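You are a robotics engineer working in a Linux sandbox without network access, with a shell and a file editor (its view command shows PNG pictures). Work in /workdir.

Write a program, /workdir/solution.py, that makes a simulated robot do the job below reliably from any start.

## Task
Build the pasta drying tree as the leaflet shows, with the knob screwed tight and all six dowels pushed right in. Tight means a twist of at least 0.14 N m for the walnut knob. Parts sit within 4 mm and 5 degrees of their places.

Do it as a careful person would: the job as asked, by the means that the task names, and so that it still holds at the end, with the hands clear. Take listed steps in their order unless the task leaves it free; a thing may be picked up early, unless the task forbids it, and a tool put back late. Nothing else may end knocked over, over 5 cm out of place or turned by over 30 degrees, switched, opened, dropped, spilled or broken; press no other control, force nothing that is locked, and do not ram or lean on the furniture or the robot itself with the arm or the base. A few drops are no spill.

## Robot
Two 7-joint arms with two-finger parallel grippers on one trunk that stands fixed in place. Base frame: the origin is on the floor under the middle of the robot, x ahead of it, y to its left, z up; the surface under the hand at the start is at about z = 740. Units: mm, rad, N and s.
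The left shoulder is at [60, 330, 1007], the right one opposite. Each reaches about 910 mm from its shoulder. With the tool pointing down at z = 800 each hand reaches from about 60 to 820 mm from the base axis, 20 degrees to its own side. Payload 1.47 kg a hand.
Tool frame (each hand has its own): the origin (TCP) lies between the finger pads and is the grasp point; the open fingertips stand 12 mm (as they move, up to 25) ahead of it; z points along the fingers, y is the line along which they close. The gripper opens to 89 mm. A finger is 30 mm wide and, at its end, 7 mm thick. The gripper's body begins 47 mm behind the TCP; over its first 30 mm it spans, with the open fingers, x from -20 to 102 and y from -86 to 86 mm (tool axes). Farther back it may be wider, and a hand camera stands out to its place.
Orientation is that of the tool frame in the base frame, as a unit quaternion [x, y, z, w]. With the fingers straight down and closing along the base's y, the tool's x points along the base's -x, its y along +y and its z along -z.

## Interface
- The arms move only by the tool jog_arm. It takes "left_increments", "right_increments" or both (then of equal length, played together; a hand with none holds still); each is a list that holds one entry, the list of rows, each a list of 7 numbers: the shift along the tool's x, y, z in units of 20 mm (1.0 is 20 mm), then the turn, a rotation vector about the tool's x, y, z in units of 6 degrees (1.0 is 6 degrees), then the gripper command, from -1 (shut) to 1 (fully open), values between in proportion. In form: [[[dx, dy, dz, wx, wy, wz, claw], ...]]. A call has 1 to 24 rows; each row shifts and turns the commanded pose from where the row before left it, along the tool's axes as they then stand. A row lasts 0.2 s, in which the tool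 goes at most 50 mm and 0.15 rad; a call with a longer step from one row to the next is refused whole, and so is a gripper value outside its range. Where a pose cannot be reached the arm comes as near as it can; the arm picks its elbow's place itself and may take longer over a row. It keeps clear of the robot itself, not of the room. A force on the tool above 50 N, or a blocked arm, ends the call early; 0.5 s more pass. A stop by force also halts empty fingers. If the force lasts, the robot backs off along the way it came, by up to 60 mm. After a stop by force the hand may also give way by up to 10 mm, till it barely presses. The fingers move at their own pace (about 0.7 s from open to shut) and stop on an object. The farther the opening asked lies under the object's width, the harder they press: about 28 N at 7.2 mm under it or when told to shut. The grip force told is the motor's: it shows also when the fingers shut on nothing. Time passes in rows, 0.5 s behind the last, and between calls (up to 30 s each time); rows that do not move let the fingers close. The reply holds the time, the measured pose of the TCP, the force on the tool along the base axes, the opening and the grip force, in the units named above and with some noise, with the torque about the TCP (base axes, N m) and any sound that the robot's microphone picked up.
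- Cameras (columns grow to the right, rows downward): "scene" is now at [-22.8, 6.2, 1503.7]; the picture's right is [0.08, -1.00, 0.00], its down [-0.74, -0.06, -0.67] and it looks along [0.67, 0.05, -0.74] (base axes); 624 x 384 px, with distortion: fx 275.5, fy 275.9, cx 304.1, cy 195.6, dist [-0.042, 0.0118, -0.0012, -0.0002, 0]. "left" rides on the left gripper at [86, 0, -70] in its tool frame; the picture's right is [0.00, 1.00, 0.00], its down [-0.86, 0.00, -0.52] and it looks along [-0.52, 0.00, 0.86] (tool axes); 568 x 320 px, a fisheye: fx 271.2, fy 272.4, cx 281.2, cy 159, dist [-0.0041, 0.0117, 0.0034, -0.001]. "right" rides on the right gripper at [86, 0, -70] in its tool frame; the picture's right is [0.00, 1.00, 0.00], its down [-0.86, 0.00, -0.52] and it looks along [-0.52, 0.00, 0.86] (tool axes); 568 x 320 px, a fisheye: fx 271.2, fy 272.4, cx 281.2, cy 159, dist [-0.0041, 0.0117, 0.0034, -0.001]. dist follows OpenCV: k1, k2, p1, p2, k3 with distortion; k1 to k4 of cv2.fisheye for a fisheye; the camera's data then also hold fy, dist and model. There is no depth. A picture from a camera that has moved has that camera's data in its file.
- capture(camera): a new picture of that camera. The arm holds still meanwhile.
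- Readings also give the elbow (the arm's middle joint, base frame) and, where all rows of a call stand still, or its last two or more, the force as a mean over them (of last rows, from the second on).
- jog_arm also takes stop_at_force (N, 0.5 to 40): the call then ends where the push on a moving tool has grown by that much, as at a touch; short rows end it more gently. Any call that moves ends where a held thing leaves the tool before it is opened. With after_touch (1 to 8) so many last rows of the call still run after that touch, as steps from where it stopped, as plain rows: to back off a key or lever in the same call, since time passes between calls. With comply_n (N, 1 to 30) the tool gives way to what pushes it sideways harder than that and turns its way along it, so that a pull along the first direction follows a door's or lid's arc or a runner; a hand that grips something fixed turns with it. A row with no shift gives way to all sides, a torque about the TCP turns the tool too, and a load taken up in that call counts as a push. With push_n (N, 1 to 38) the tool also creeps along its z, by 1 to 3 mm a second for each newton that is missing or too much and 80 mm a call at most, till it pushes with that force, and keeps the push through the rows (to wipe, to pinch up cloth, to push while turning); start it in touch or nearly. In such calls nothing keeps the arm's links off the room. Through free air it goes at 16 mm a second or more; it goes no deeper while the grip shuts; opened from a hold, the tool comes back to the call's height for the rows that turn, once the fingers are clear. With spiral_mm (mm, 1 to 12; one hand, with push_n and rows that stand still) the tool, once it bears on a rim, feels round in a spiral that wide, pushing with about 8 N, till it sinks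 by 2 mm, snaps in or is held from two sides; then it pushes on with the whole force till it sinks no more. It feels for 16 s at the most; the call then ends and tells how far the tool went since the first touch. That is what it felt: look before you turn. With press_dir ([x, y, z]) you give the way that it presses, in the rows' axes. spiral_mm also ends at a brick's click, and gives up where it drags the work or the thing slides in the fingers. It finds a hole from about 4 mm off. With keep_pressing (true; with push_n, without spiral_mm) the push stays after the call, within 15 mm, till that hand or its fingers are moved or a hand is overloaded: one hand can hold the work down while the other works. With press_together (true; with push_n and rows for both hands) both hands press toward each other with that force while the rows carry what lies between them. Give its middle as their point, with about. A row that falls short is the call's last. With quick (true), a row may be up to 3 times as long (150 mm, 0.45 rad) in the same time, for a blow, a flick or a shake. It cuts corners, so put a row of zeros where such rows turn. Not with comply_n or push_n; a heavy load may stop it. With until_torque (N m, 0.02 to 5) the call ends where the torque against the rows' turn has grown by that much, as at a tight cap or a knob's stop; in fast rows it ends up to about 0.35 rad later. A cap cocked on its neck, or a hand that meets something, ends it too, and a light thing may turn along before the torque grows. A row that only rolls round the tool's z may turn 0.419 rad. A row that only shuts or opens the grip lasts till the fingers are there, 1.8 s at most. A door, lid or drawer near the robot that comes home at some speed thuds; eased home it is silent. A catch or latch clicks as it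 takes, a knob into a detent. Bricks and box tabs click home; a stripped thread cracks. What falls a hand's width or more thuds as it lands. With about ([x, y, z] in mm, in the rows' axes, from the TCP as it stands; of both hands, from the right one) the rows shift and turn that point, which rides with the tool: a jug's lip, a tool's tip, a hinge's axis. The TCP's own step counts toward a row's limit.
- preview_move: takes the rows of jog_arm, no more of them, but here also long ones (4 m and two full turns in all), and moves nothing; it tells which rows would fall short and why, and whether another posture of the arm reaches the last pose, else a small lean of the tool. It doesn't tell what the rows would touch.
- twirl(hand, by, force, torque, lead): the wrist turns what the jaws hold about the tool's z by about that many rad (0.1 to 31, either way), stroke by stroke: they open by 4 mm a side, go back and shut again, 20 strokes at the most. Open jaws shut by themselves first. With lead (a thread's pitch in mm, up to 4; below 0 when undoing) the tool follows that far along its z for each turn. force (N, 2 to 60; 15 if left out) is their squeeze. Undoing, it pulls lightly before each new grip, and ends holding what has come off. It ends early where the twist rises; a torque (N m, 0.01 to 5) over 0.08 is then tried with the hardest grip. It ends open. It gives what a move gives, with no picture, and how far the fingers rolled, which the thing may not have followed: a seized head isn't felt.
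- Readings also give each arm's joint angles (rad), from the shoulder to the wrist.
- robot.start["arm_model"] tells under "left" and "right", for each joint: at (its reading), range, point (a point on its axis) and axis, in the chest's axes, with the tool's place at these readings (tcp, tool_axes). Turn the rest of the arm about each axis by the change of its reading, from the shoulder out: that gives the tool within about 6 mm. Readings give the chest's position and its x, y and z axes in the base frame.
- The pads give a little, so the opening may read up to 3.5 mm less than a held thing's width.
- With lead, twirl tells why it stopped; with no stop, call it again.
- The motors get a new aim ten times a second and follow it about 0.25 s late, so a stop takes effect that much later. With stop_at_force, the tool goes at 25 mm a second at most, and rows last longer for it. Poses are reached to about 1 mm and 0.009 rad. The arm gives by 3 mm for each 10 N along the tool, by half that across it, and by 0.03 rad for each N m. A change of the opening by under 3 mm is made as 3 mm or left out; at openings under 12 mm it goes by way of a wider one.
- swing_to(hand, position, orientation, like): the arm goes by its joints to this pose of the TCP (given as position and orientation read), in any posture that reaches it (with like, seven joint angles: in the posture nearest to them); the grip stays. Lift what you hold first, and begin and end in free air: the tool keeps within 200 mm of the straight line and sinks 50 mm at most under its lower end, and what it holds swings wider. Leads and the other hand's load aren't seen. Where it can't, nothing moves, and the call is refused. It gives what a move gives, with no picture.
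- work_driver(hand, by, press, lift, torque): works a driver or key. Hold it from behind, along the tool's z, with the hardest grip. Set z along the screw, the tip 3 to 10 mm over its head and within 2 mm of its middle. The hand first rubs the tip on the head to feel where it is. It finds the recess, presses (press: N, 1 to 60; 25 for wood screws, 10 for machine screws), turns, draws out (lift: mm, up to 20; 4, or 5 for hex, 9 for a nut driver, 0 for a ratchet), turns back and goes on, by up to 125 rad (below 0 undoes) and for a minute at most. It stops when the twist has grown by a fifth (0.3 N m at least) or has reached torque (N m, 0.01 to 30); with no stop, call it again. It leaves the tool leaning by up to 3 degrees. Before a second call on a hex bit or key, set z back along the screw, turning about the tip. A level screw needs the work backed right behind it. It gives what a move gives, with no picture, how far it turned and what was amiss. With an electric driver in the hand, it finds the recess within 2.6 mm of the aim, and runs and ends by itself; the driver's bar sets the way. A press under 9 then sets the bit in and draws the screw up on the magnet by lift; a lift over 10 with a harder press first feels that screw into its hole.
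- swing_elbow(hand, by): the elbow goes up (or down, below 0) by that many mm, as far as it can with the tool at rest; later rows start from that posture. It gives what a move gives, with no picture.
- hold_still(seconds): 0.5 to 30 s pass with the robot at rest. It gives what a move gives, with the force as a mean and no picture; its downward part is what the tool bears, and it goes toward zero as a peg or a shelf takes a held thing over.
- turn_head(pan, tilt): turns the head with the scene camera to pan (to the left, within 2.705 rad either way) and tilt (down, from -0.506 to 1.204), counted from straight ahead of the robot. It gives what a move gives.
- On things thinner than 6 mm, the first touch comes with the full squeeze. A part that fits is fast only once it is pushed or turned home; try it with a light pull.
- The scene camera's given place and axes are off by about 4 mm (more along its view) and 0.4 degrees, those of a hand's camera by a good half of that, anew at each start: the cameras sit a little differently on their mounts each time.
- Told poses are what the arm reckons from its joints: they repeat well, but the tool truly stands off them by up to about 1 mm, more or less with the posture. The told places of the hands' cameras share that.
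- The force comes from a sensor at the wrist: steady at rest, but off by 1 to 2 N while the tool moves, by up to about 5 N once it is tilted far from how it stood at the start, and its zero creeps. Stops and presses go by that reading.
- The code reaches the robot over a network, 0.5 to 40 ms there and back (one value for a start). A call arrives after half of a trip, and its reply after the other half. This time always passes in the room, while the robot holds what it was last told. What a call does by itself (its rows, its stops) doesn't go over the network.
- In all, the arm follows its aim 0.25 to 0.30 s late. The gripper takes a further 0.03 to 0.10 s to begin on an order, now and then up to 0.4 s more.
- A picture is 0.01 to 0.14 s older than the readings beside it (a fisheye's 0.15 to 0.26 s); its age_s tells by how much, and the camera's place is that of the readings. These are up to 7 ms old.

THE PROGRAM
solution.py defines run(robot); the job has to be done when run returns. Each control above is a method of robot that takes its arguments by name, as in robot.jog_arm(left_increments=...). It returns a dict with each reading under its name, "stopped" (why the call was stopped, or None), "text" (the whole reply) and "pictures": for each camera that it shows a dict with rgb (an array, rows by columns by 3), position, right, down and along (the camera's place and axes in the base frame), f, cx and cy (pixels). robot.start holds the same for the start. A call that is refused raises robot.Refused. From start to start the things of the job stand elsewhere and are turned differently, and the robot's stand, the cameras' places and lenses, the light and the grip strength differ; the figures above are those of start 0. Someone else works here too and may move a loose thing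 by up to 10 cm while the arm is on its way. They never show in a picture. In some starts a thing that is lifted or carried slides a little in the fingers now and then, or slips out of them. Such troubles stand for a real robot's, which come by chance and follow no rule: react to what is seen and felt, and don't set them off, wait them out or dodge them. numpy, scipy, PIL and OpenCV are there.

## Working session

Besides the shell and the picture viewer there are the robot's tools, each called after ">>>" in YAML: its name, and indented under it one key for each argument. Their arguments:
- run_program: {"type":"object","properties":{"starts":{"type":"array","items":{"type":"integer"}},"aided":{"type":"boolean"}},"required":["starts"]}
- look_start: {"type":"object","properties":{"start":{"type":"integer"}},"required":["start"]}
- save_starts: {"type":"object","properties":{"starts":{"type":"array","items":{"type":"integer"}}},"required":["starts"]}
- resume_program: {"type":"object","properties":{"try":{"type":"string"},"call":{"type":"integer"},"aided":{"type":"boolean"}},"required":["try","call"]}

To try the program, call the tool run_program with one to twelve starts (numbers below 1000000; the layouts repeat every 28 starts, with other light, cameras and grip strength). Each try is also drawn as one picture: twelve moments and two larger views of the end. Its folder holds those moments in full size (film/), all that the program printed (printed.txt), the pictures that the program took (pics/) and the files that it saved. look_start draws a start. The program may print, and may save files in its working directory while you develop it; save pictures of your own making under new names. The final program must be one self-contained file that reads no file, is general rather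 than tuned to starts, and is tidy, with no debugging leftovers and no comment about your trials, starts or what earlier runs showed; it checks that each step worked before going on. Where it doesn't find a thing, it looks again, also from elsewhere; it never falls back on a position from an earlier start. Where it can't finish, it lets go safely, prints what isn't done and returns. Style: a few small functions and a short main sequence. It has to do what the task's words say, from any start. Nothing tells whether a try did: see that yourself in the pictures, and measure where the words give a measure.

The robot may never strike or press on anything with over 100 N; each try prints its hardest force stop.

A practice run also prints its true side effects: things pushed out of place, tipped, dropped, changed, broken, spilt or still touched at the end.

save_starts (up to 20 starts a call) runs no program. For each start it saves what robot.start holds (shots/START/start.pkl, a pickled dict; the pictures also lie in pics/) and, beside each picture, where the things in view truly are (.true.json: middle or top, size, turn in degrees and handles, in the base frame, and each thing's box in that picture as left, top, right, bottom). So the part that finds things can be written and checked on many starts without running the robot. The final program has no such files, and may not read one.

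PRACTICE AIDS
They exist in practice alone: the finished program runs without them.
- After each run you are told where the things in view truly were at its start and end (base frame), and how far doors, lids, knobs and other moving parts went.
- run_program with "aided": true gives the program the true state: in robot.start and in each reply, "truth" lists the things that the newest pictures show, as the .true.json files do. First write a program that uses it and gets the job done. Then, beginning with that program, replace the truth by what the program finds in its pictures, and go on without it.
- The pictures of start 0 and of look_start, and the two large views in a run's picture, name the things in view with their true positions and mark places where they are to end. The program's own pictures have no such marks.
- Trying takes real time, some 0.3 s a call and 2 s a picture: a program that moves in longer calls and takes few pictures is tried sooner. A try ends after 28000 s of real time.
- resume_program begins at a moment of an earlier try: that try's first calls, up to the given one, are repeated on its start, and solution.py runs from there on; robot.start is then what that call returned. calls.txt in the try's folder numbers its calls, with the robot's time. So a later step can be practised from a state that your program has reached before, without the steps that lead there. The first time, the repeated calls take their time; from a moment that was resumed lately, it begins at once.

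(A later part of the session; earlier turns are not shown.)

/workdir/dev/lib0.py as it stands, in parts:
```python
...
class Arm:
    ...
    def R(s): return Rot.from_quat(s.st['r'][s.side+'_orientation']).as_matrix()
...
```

```bash
cd /workdir; cat runs/004_start0/printed.txt | head -40; ls runs/004_start0; cat > dev/sheet.py <<'E'
import sys,glob
from PIL import Image, ImageDraw
def sheet(files,out,cols=2,scale=1.5,rot=False):
    ims=[Image.open(f).convert('RGB') for f in files]
    w=int(max(i.width for i in ims)*scale);h=int(max(i.height for i in ims)*scale)
    W=Image.new('RGB',(w*cols,h*((len(ims)+cols-1)//cols)))
    for i,(f,im) in enumerate(zip(files,ims)):
        if rot: im=im.rotate(180)
        im=im.resize((int(im.width*scale),int(im.height*scale)),Image.LANCZOS)
        ImageDraw.Draw(im).text((5,5),f[-40:],fill=(255,255,0))
        W.paste(im,(w*(i%cols),h*(i//cols)))
    W.save(out)
if __name__=='__main__':
    sheet(sys.argv[4:],sys.argv[1],int(sys.argv[2]),float(sys.argv[3]))
E
python3 dev/sheet.py dev/a.png 2 1.7 $(ls runs/004_start0/pics/*.png | grep -v 000_ | head -6);python3 dev/sheet.py dev/b.png 2 1.7 $(ls runs/004_start0/pics/*.png | grep -v 000_ | tail -6)
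```

```text
foot_top [624.  72. 838.] [-0.24 -0.14 -0.96]
right go [ 450.8 -104.7 1036.3] err [0.  0.1 0. ] [0. 0. 0.] q [0.538, -0.094, -0.014, 1.946, -0.002, 1.29, -2.618]
right go [623.6  71.8 900. ] err [-35.  -35.3  26.3] [ 1.04  3.07 -6.17] q [0.585, 1.136, 0.047, 0.365, -0.01, 1.866, -2.95]
right go [623.6  71.8 838.4] err [-34.3 -35.   85.6] [ 0.85  3.04 -5.61] q [0.586, 1.152, 0.047, 0.344, -0.012, 1.871, -2.958]
foot_side [582.  48. 854.] [ 0.28  0.16 -0.95]
right go [589.3  36.8 924. ] err [ 0.  -0.2  0.1] [0. 0. 0.] q [0.585, 1.15, 0.047, 0.346, -0.012, 1.871, -2.958]
right go [581.9  47.7 900. ] err [-0.8 -0.5  0.3] [-0.38 -0.03  0.14] q [0.606, 0.435, 0.035, 1.772, -0.098, 0.611, -2.964]
right go [581.9  47.7 854.4] err [0.1 0.9 0.3] [ 0.12  0.23 -0.06] q [0.595, 0.508, 0.042, 1.806, -0.108, 0.499, -2.951]
hub_top [800. -76. 820.] [-0.1  -0.04 -0.99]
right go [582.   48.6 900. ] err [ 0.4  0.2 -0.7] [0. 0. 0.] q [0.581, 0.44, 0.061, 1.77, -0.103, 0.604, -2.958]
right go [799.7 -75.8 900. ] err [-80.6  45.   -1.7] [0.93 9.12 3.26] q [0.361, 1.194, 0.302, 0.401, -0.267, 1.51, -3.072]
right go [799.7 -75.8 819.6] err [-80.4  43.8  79. ] [0.93 9.12 3.26] q [0.36, 1.192, 0.302, 0.401, -0.267, 1.511, -3.074]
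hub_side [750. -94. 826.] [ 0.38  0.14 -0.91]
right go [719.3 -32.  900. ] err [-0.6 -0.1  0.8] [-0.14  0.09  0.  ] q [0.342, 1.154, 0.325, 0.471, -0.283, 1.484, -3.061]
right go [749.7 -94.  900. ] err [-0.4  0.3 -0.5] [0.16 0.06 0.22] q [-0.098, 0.771, 0.59, 1.398, -0.581, 0.7, -2.848]
right go [749.7 -94.  826.3] err [0.3 0.6 0.4] [-0.24 -0.01 -0.06] q [-0.059, 0.873, 0.518, 1.424, -0.653, 0.571, -2.784]
knob_side [ 718. -250.  815.] [ 0.4   0.   -0.91]
right go [750.  -93.4 900. ] err [-0.3 -0.4 -1.5] [ 0.15 -0.2  -0.03] q [-0.093, 0.775, 0.588, 1.393, -0.585, 0.709, -2.84]
right go [ 718.1 -250.   900. ] err [0.6 0.3 1.1] [0.05 0.37 0.22] q [-0.319, 0.52, 0.511, 1.752, -0.55, 0.557, -2.644]
right go [ 718.1 -250.   814.8] err [-0.1 -0.3  0.1] [-0.29  0.03  0.3 ] q [-0.239, 0.66, 0.393, 1.773, -0.689, 0.401, -2.524]
knob_top [ 760. -250.  807.] [-0.19  0.   -0.98]
right go [ 718.  -250.3  900. ] err [ 0.2 -0.4  0.3] [ 0.09 -0.   -0.14] q [-0.325, 0.524, 0.52, 1.749, -0.555, 0.567, -2.644]
right go [ 760.4 -250.   900. ] err [-10.5  -0.9  -0.8] [ 0.04  7.92 -0.46] q [0.019, 1.164, 0.412, 0.443, -0.365, 1.623, -2.943]
right go [ 760.4 -250.   806.9] err [-11.4  -0.9  86.9] [ 0.03  7.46 -0.34] q [0.033, 1.189, 0.386, 0.407, -0.344, 1.637, -2.951]
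post_tip [ 701. -355.  792.] [-0.1  -0.02 -0.99]
right go [ 749.  -250.9  900. ] err [-1.1 -1.  -0.4] [0. 0. 0.] q [0.035, 1.182, 0.38, 0.401, -0.339, 1.649, -2.955]
right go [ 700.6 -355.2  900. ] err [0.9 3.  0.9] [0.5  0.08 0.44] q [-0.515, 0.981, 0.969, 1.058, -0.747, 1.539, -3.063]
right go [ 700.6 -355.2  792. ] err [ 0.9 -2.7 -0.1] [-0.59 -0.04 -0.54] q [-0.532, 1.084, 0.883, 1.19, -0.81, 1.325, -3.005]
post_tip_end [ 674. -370.  811.] [ 0.11  0.3  -0.95]
right go [ 701.5 -357.9  900. ] err [-0.7 -1.2 -1. ] [ 0.12  0.01 -0.11] q [-0.52, 0.972, 0.956, 1.068, -0.75, 1.532, -3.053]
right go [ 674.3 -370.2  900. ] err [21.1  7.5 -0.5] [ -5.41 -18.21 -46.63] q [-0.735, 1.468, 1.838, 1.199, -1.534, 1.874, -3.058]
right go [ 674.3 -370.2  811. ] err [20.9  8.1 88.4] [ -5.42 -18.38 -46.52] q [-0.731, 1.464, 1.834, 1.197, -1.531, 1.876, -3.058]
post_bottom [637. -66. 797.] [-0.1  -0.02 -0.99]
right go [ 695.2 -362.1  900. ] err [ 0.   0.  -0.6] [0. 0. 0.] q [-0.731, 1.464, 1.834, 1.197, -1.531, 1.876, -3.058]
right go [636.5 -65.6 900. ] err [-0.4 -0.1  1.4] [ 0.18 -0.07  0.2 ] q [-0.19, 1.421, 1.787, 1.075, -1.464, 1.913, -2.426]
right go [636.5 -65.6 796.6] err [ 0.6 -0.3  0. ] [ 0.09 -0.09 -0.27] q [-0.251, 1.58, 1.702, 1.197, -1.552, 1.768, -2.393]
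dowel_end [576. 233. 796.] [-0.11  0.01 -0.99]
left go [493.1 433.6 994.8] err [0. 0. 0.] [0. 0. 0.] q [-1.494, -0.267, 1.157, 2.061, 0.264, 1.203, 2.695]
left go [576. 233. 900.] err [0.4 0.3 0.3] [ 0.06 -0.07  0.3 ] q [-2.068, -0.59, 2.054, 1.77, 0.538, 1.244, 2.875]
left go [576. 233. 796.] err [-0.7  0.1 -0.6] [-0.03  0.05 -0.16] q [-2.15, -0.738, 2.197, 1.857, 0.693, 1.042, 2.779]
calls.txt
dowel_end.pkl
dowel_end2.pkl
dowels.pkl
film
film.png
foot_side.pkl
foot_top.pkl
hub_side.pkl
hub_top.pkl
knob_side.pkl
knob_top.pkl
pics
post_bottom.pkl
post_tip.pkl
post_tip_end.pkl
printed.txt
solution.py
```

View /workdir/dev/a.png

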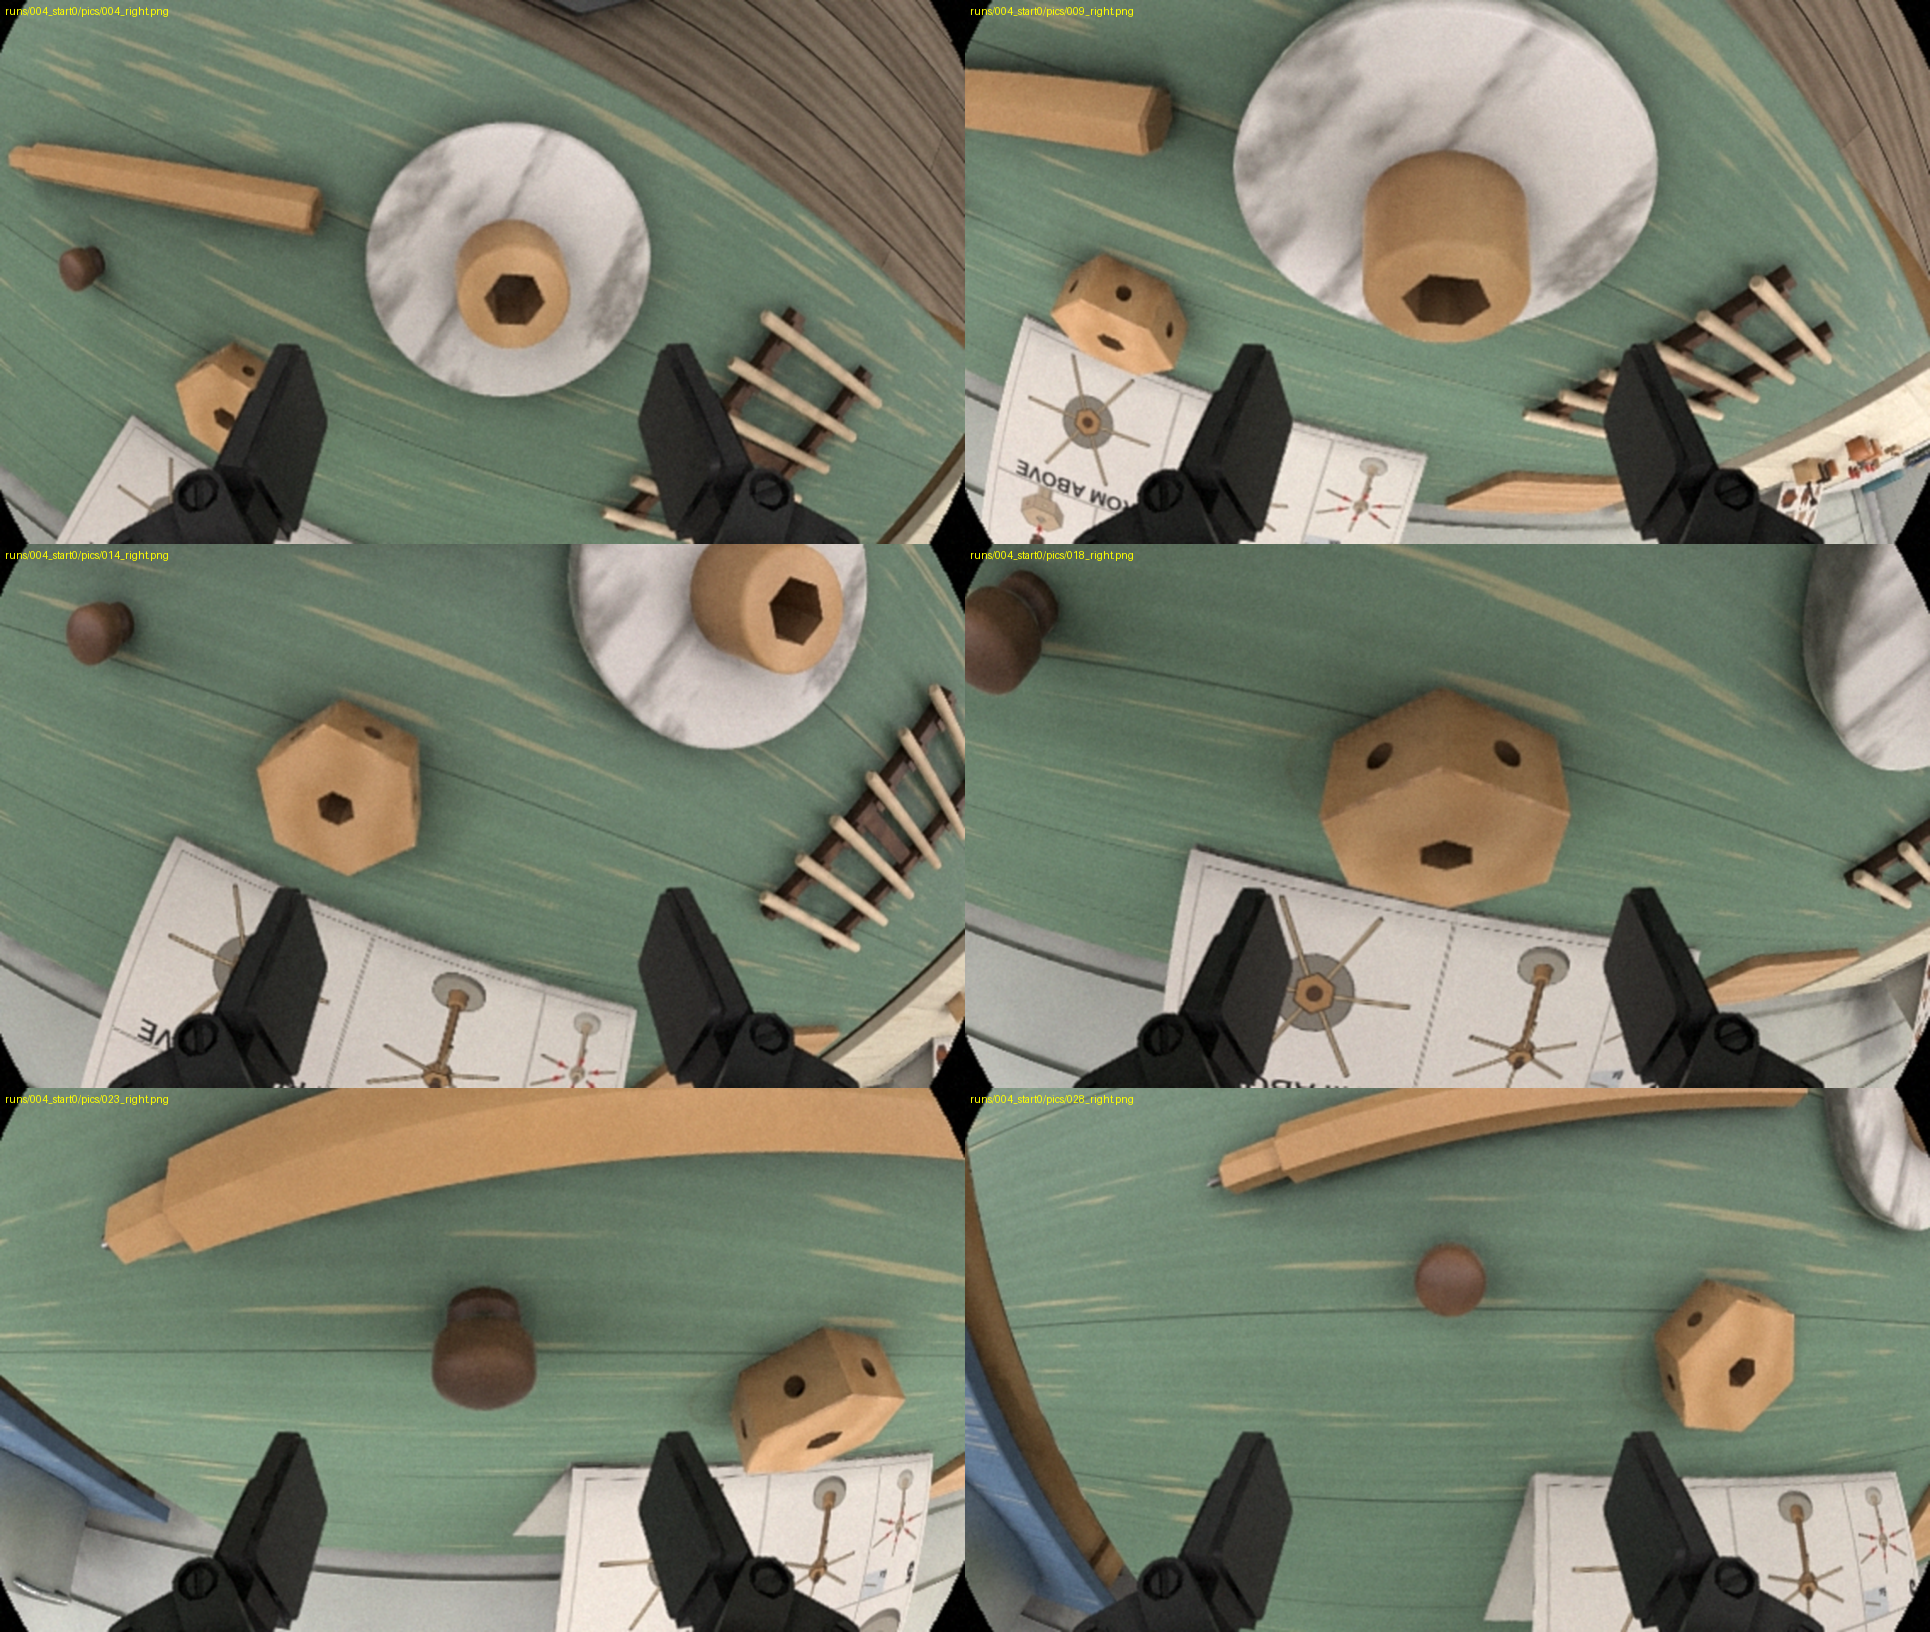

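View /workdir/dev/b.png

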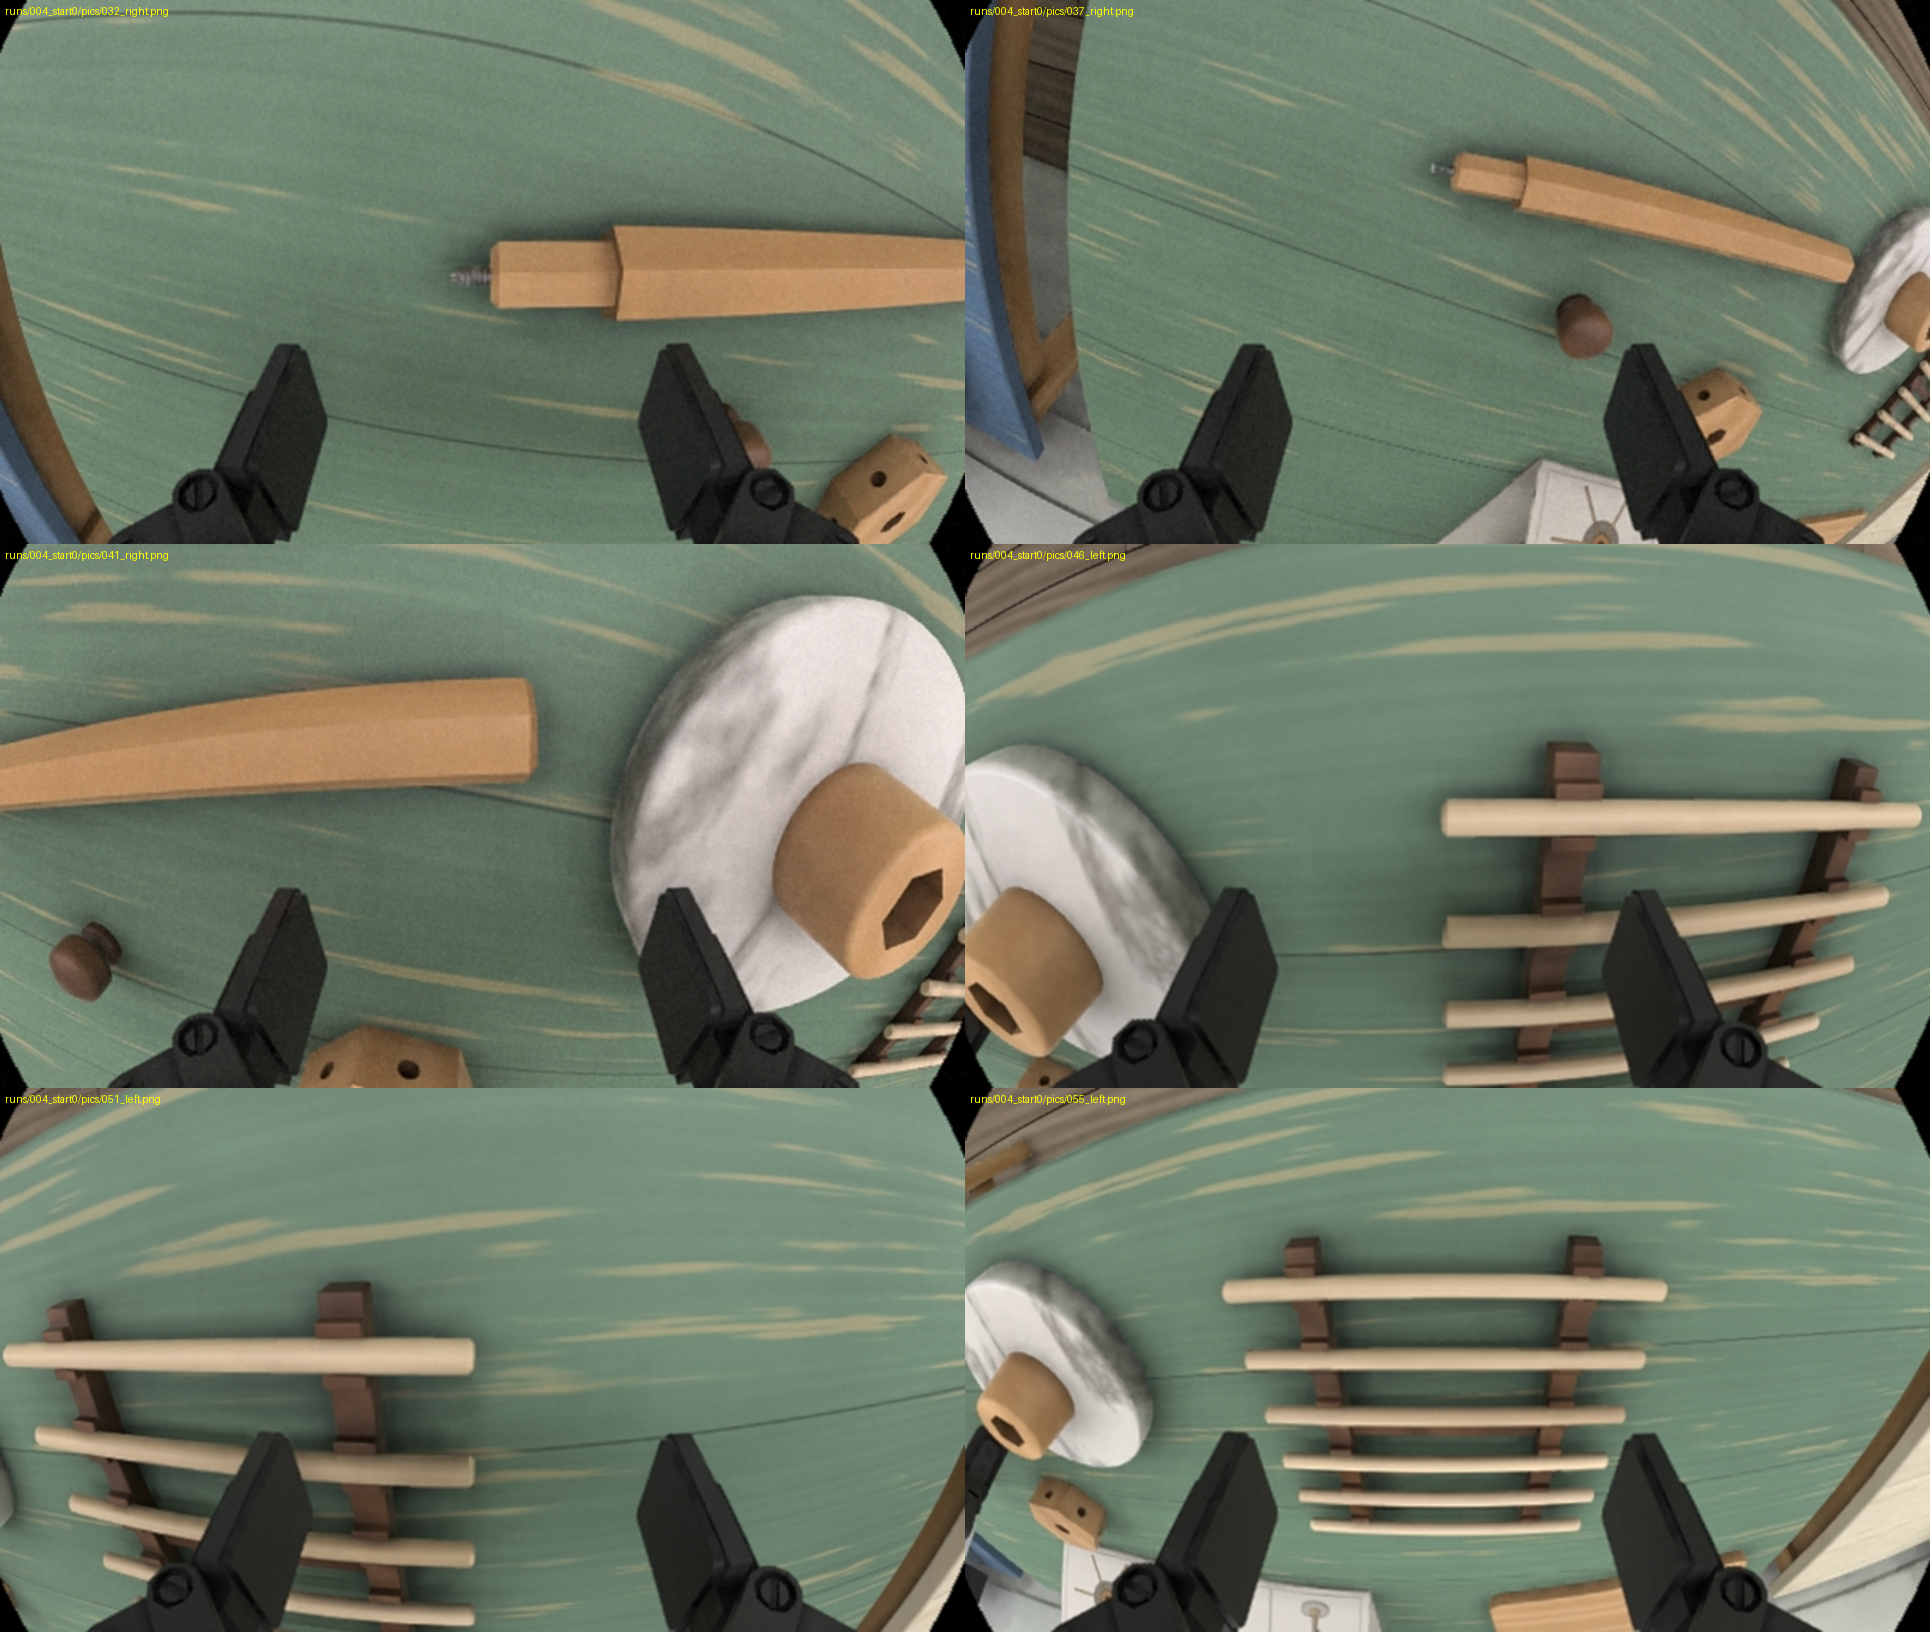

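```bash
cd /workdir; cat > dev/c1.py <<'E'
import sys; sys.path.insert(0,'dev')
from lib0 import *
np.set_printoptions(precision=3,suppress=True,linewidth=200)
for s in range(28):
    d=pickle.load(open(f'shots/{s}/start.pkl','rb'))
    o=[]
    for h in ['left','right']:
        p=d['pictures'][h]; R=Rot.from_quat(d[h+'_orientation']).as_matrix()
        o.append((R.T@(p['position']-d[h+'_position']),R.T@p['along'],p['f'],p['cx'],p['cy'],p['rgb'].shape[:2],d[h+'_gripper_width'],int(p['rgb'].mean())))
    p=d['pictures']['scene']
    print(s,*o[0],'|',*o[1],'|',p['position'],p['f'],p['rgb'].shape, d['right_joint angles'][6], d['left_joint angles'][6])
E
python3 dev/c1.py
python3 dev/sheet.py dev/a.png 4 0.85 $(for i in $(seq 0 27); do echo shots/$i/pics/000_right.png; done)
```

```text
0 [ 86.9   0.3 -69.6] [-0.517 -0.     0.856] 271.2 281.2 159.0 (320, 568) 88.8 119 | [ 85.8   0.  -70.9] [-0.517  0.     0.856] 271.2 281.2 159.0 (320, 568) 88.8 107 | [ -22.8    6.2 1503.7] 275.5 (384, 624, 3) -2.618 2.691
1 [ 85.6   1.1 -69.6] [-0.516  0.001  0.857] 271.2 281.2 159.0 (320, 568) 88.8 114 | [ 85.458   0.3   -70.971] [-0.516  0.001  0.857] 271.2 281.2 159.0 (320, 568) 88.8 101 | [ -23.3   -8.8 1503.2] 340.2 (384, 624, 3) -2.45 2.255
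2 [ 86.178  -1.1   -69.356] [-0.517 -0.     0.856] 271.2 281.2 159.0 (320, 568) 88.7 91 | [ 86.2    -0.072 -70.8  ] [-0.517 -0.001  0.856] 271.2 281.2 159.0 (320, 568) 88.7 95 | [ -29.4  -13.5 1495.9] 245.3 (384, 624, 3) -2.44 -2.735
3 [ 86.5  -0.7 -69.7] [-0.516  0.002  0.857] 271.2 281.2 159.0 (320, 568) 88.8 105 | [ 85.8  -0.1 -71. ] [-0.516  0.001  0.856] 271.2 281.2 159.0 (320, 568) 88.8 110 | [ -25.9  -17.2 1501.4] 329.7 (384, 624, 3) -2.436 -2.655
4 [ 86.9     0.074 -69.4  ] [-0.517 -0.001  0.856] 271.2 281.2 159.0 (320, 568) 88.7 108 | [ 85.8   0.4 -70.7] [-0.517  0.     0.856] 271.2 281.2 159.0 (320, 568) 88.7 108 | [ -27.   -12.  1498.7] 298.9 (384, 624, 3) -2.615 -2.382
5 [ 86.5   0.3 -69.4] [-0.518 -0.001  0.855] 271.2 281.2 159.0 (320, 568) 88.8 119 | [ 85.758  -0.072 -70.972] [-0.517  0.001  0.856] 271.2 281.2 159.0 (320, 568) 88.8 134 | [ -23.    -1.3 1503. ] 244.9 (384, 624, 3) -2.62 -2.532
6 [ 84.698   0.869 -69.2  ] [-0.518 -0.001  0.855] 271.2 281.2 159.0 (320, 568) 88.8 121 | [ 85.258   0.    -70.971] [-0.517  0.     0.856] 271.2 281.2 159.0 (320, 568) 88.8 113 | [ -25.6   -0.8 1499.2] 310.5 (384, 624, 3) -2.461 2.796
7 [ 85.     0.27 -69.5 ] [-0.517  0.     0.856] 271.2 281.2 159.0 (320, 568) 88.8 127 | [ 85.358  -0.412 -70.87 ] [-0.516  0.001  0.857] 271.2 281.2 159.0 (320, 568) 88.8 113 | [ -29.6   17.2 1496.5] 326.2 (384, 624, 3) -2.433 -2.602
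8 [ 86.7   0.2 -69.6] [-0.517 -0.001  0.856] 271.2 281.2 159.0 (320, 568) 88.7 103 | [ 86.001   0.156 -70.7  ] [-0.516 -0.     0.857] 271.2 281.2 159.0 (320, 568) 88.7 97 | [ -24.6    5.9 1501. ] 259.0 (384, 624, 3) -2.569 2.227
9 [ 85.14  -0.43 -69.43] [-0.517  0.001  0.856] 271.2 281.2 159.0 (320, 568) 88.8 98 | [ 85.6  -0.3 -70.8] [-0.516  0.     0.857] 271.2 281.2 159.0 (320, 568) 88.8 104 | [ -25.9  -15.5 1501.1] 266.7 (384, 624, 3) -2.466 -2.698
10 [ 85.997  -1.372 -69.5  ] [-0.516  0.     0.857] 271.2 281.2 159.0 (320, 568) 88.9 101 | [ 86.    0.2 -70.7] [-0.516 -0.001  0.857] 271.2 281.2 159.0 (320, 568) 88.9 113 | [ -28.9   -9.9 1495.8] 252.7 (384, 624, 3) -2.615 -2.524
11 [ 84.7  -0.9 -69.3] [-0.518  0.001  0.856] 271.2 281.2 159.0 (320, 568) 88.8 110 | [ 85.858  -0.072 -70.872] [-0.517  0.001  0.856] 271.2 281.2 159.0 (320, 568) 88.8 116 | [ -26.4  -16.1 1500.6] 336.2 (384, 624, 3) -2.599 -2.604
12 [ 84.6    -0.069 -69.4  ] [-0.518  0.003  0.855] 271.2 281.2 159.0 (320, 568) 88.9 113 | [ 85.5  -0.2 -70.6] [-0.518  0.002  0.855] 271.2 281.2 159.0 (320, 568) 88.9 130 | [ -29.2  -22.3 1498.8] 279.6 (384, 624, 3) -2.449 -2.677
13 [ 85.101   0.43  -69.6  ] [-0.516 -0.     0.857] 271.2 281.2 159.0 (320, 568) 88.8 94 | [ 85.359   0.029 -70.671] [-0.515 -0.     0.857] 271.2 281.2 159.0 (320, 568) 88.8 95 | [ -23.1   -4.6 1503.1] 299.8 (384, 624, 3) -2.417 2.332
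14 [ 85.798  -1.172 -69.3  ] [-0.517  0.     0.856] 271.2 281.2 159.0 (320, 568) 88.8 122 | [ 85.8  -0.5 -70.7] [-0.516 -0.     0.856] 271.2 281.2 159.0 (320, 568) 88.8 121 | [ -24.1   -8.2 1501.9] 328.8 (384, 624, 3) -2.62 -2.347
15 [ 86.8   0.6 -69.6] [-0.516  0.     0.856] 271.2 281.2 159.0 (320, 568) 88.8 102 | [ 85.6   0.3 -70.7] [-0.517  0.     0.856] 271.2 281.2 159.0 (320, 568) 88.8 146 | [ -26.6  -14.1 1499.5] 300.3 (384, 624, 3) -2.443 -2.728
16 [ 87.2     0.249 -69.5  ] [-0.517 -0.     0.856] 271.2 281.2 159.0 (320, 568) 88.8 122 | [ 85.8   0.3 -70.8] [-0.516  0.     0.856] 271.2 281.2 159.0 (320, 568) 88.8 86 | [ -23.7  -11.3 1503.1] 249.2 (384, 624, 3) -2.421 2.391
17 [ 85.761  -0.839 -69.57 ] [-0.517  0.     0.856] 271.2 281.2 159.0 (320, 568) 88.9 118 | [ 86.1   0.1 -70.4] [-0.518  0.001  0.856] 271.2 281.2 159.0 (320, 568) 88.9 116 | [ -19.9    1.2 1508.1] 258.7 (384, 624, 3) -2.648 -2.433
18 [ 85.2   1.  -69.4] [-0.517 -0.001  0.856] 271.2 281.2 159.0 (320, 568) 88.8 117 | [ 86.4   0.3 -70.2] [-0.518  0.     0.856] 271.2 281.2 159.0 (320, 568) 88.8 126 | [ -24.6   -5.6 1500.8] 278.4 (384, 624, 3) -2.618 -2.704
19 [ 86.6  -0.2 -69. ] [-0.517  0.     0.856] 271.2 281.2 159.0 (320, 568) 89.0 155 | [ 85.9   0.1 -70.6] [-0.517  0.     0.856] 271.2 281.2 159.0 (320, 568) 89.0 134 | [ -27.3   -9.7 1497.8] 297.2 (384, 624, 3) -2.426 -2.719
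20 [ 85.3  -0.8 -69.5] [-0.516 -0.004  0.856] 271.2 281.2 159.0 (320, 568) 88.8 108 | [ 86.   0. -71.] [-0.516 -0.003  0.856] 271.2 281.2 159.0 (320, 568) 88.8 109 | [ -28.1  -25.  1501.5] 331.9 (384, 624, 3) -2.442 -2.524
21 [ 86.    1.2 -69.5] [-0.516  0.001  0.857] 271.2 281.2 159.0 (320, 568) 88.9 92 | [ 85.4   0.3 -70.7] [-0.517  0.001  0.856] 271.2 281.2 159.0 (320, 568) 88.9 103 | [ -23.6    7.1 1502.5] 255.7 (384, 624, 3) -2.564 -2.714
22 [ 86.002   0.989 -69.602] [-0.517  0.001  0.856] 271.2 281.2 159.0 (320, 568) 88.8 129 | [ 86.    0.  -70.5] [-0.517 -0.     0.856] 271.2 281.2 159.0 (320, 568) 88.8 108 | [ -26.2  -22.5 1503. ] 338.5 (384, 624, 3) -2.431 2.44
23 [ 86.639  -0.4   -69.427] [-0.517 -0.     0.856] 271.2 281.2 159.0 (320, 568) 88.7 101 | [ 85.9   0.4 -70.9] [-0.517 -0.001  0.856] 271.2 281.2 159.0 (320, 568) 88.7 105 | [ -15.2   -1.7 1517.5] 325.2 (384, 624, 3) -2.461 2.339
24 [ 85.199   0.77  -69.2  ] [-0.517 -0.002  0.856] 271.2 281.2 159.0 (320, 568) 88.8 132 | [ 85.6    -0.129 -70.5  ] [-0.517 -0.001  0.856] 271.2 281.2 159.0 (320, 568) 88.8 114 | [ -28.2    2.5 1495.9] 332.1 (384, 624, 3) -2.445 -2.679
25 [ 86.699   0.573 -69.7  ] [-0.517 -0.001  0.856] 271.2 281.2 159.0 (320, 568) 88.8 107 | [ 85.7   0.  -71. ] [-0.517  0.001  0.856] 271.2 281.2 159.0 (320, 568) 88.8 121 | [ -19.8    5.  1508.4] 323.0 (384, 624, 3) -2.625 2.32
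26 [ 84.8  -1.2 -69.6] [-0.517  0.001  0.856] 271.2 281.2 159.0 (320, 568) 88.8 100 | [ 85.8    -0.072 -70.6  ] [-0.516  0.001  0.857] 271.2 281.2 159.0 (320, 568) 88.8 120 | [ -22.8   -7.  1502.1] 251.9 (384, 624, 3) -2.464 -2.538
27 [ 84.5  -0.3 -69.4] [-0.517 -0.002  0.856] 271.2 281.2 159.0 (320, 568) 88.8 120 | [ 85.6  -0.4 -70.8] [-0.516 -0.001  0.856] 271.2 281.2 159.0 (320, 568) 88.8 132 | [ -22.2    5.  1504.4] 323.7 (384, 624, 3) -2.574 -2.806
```

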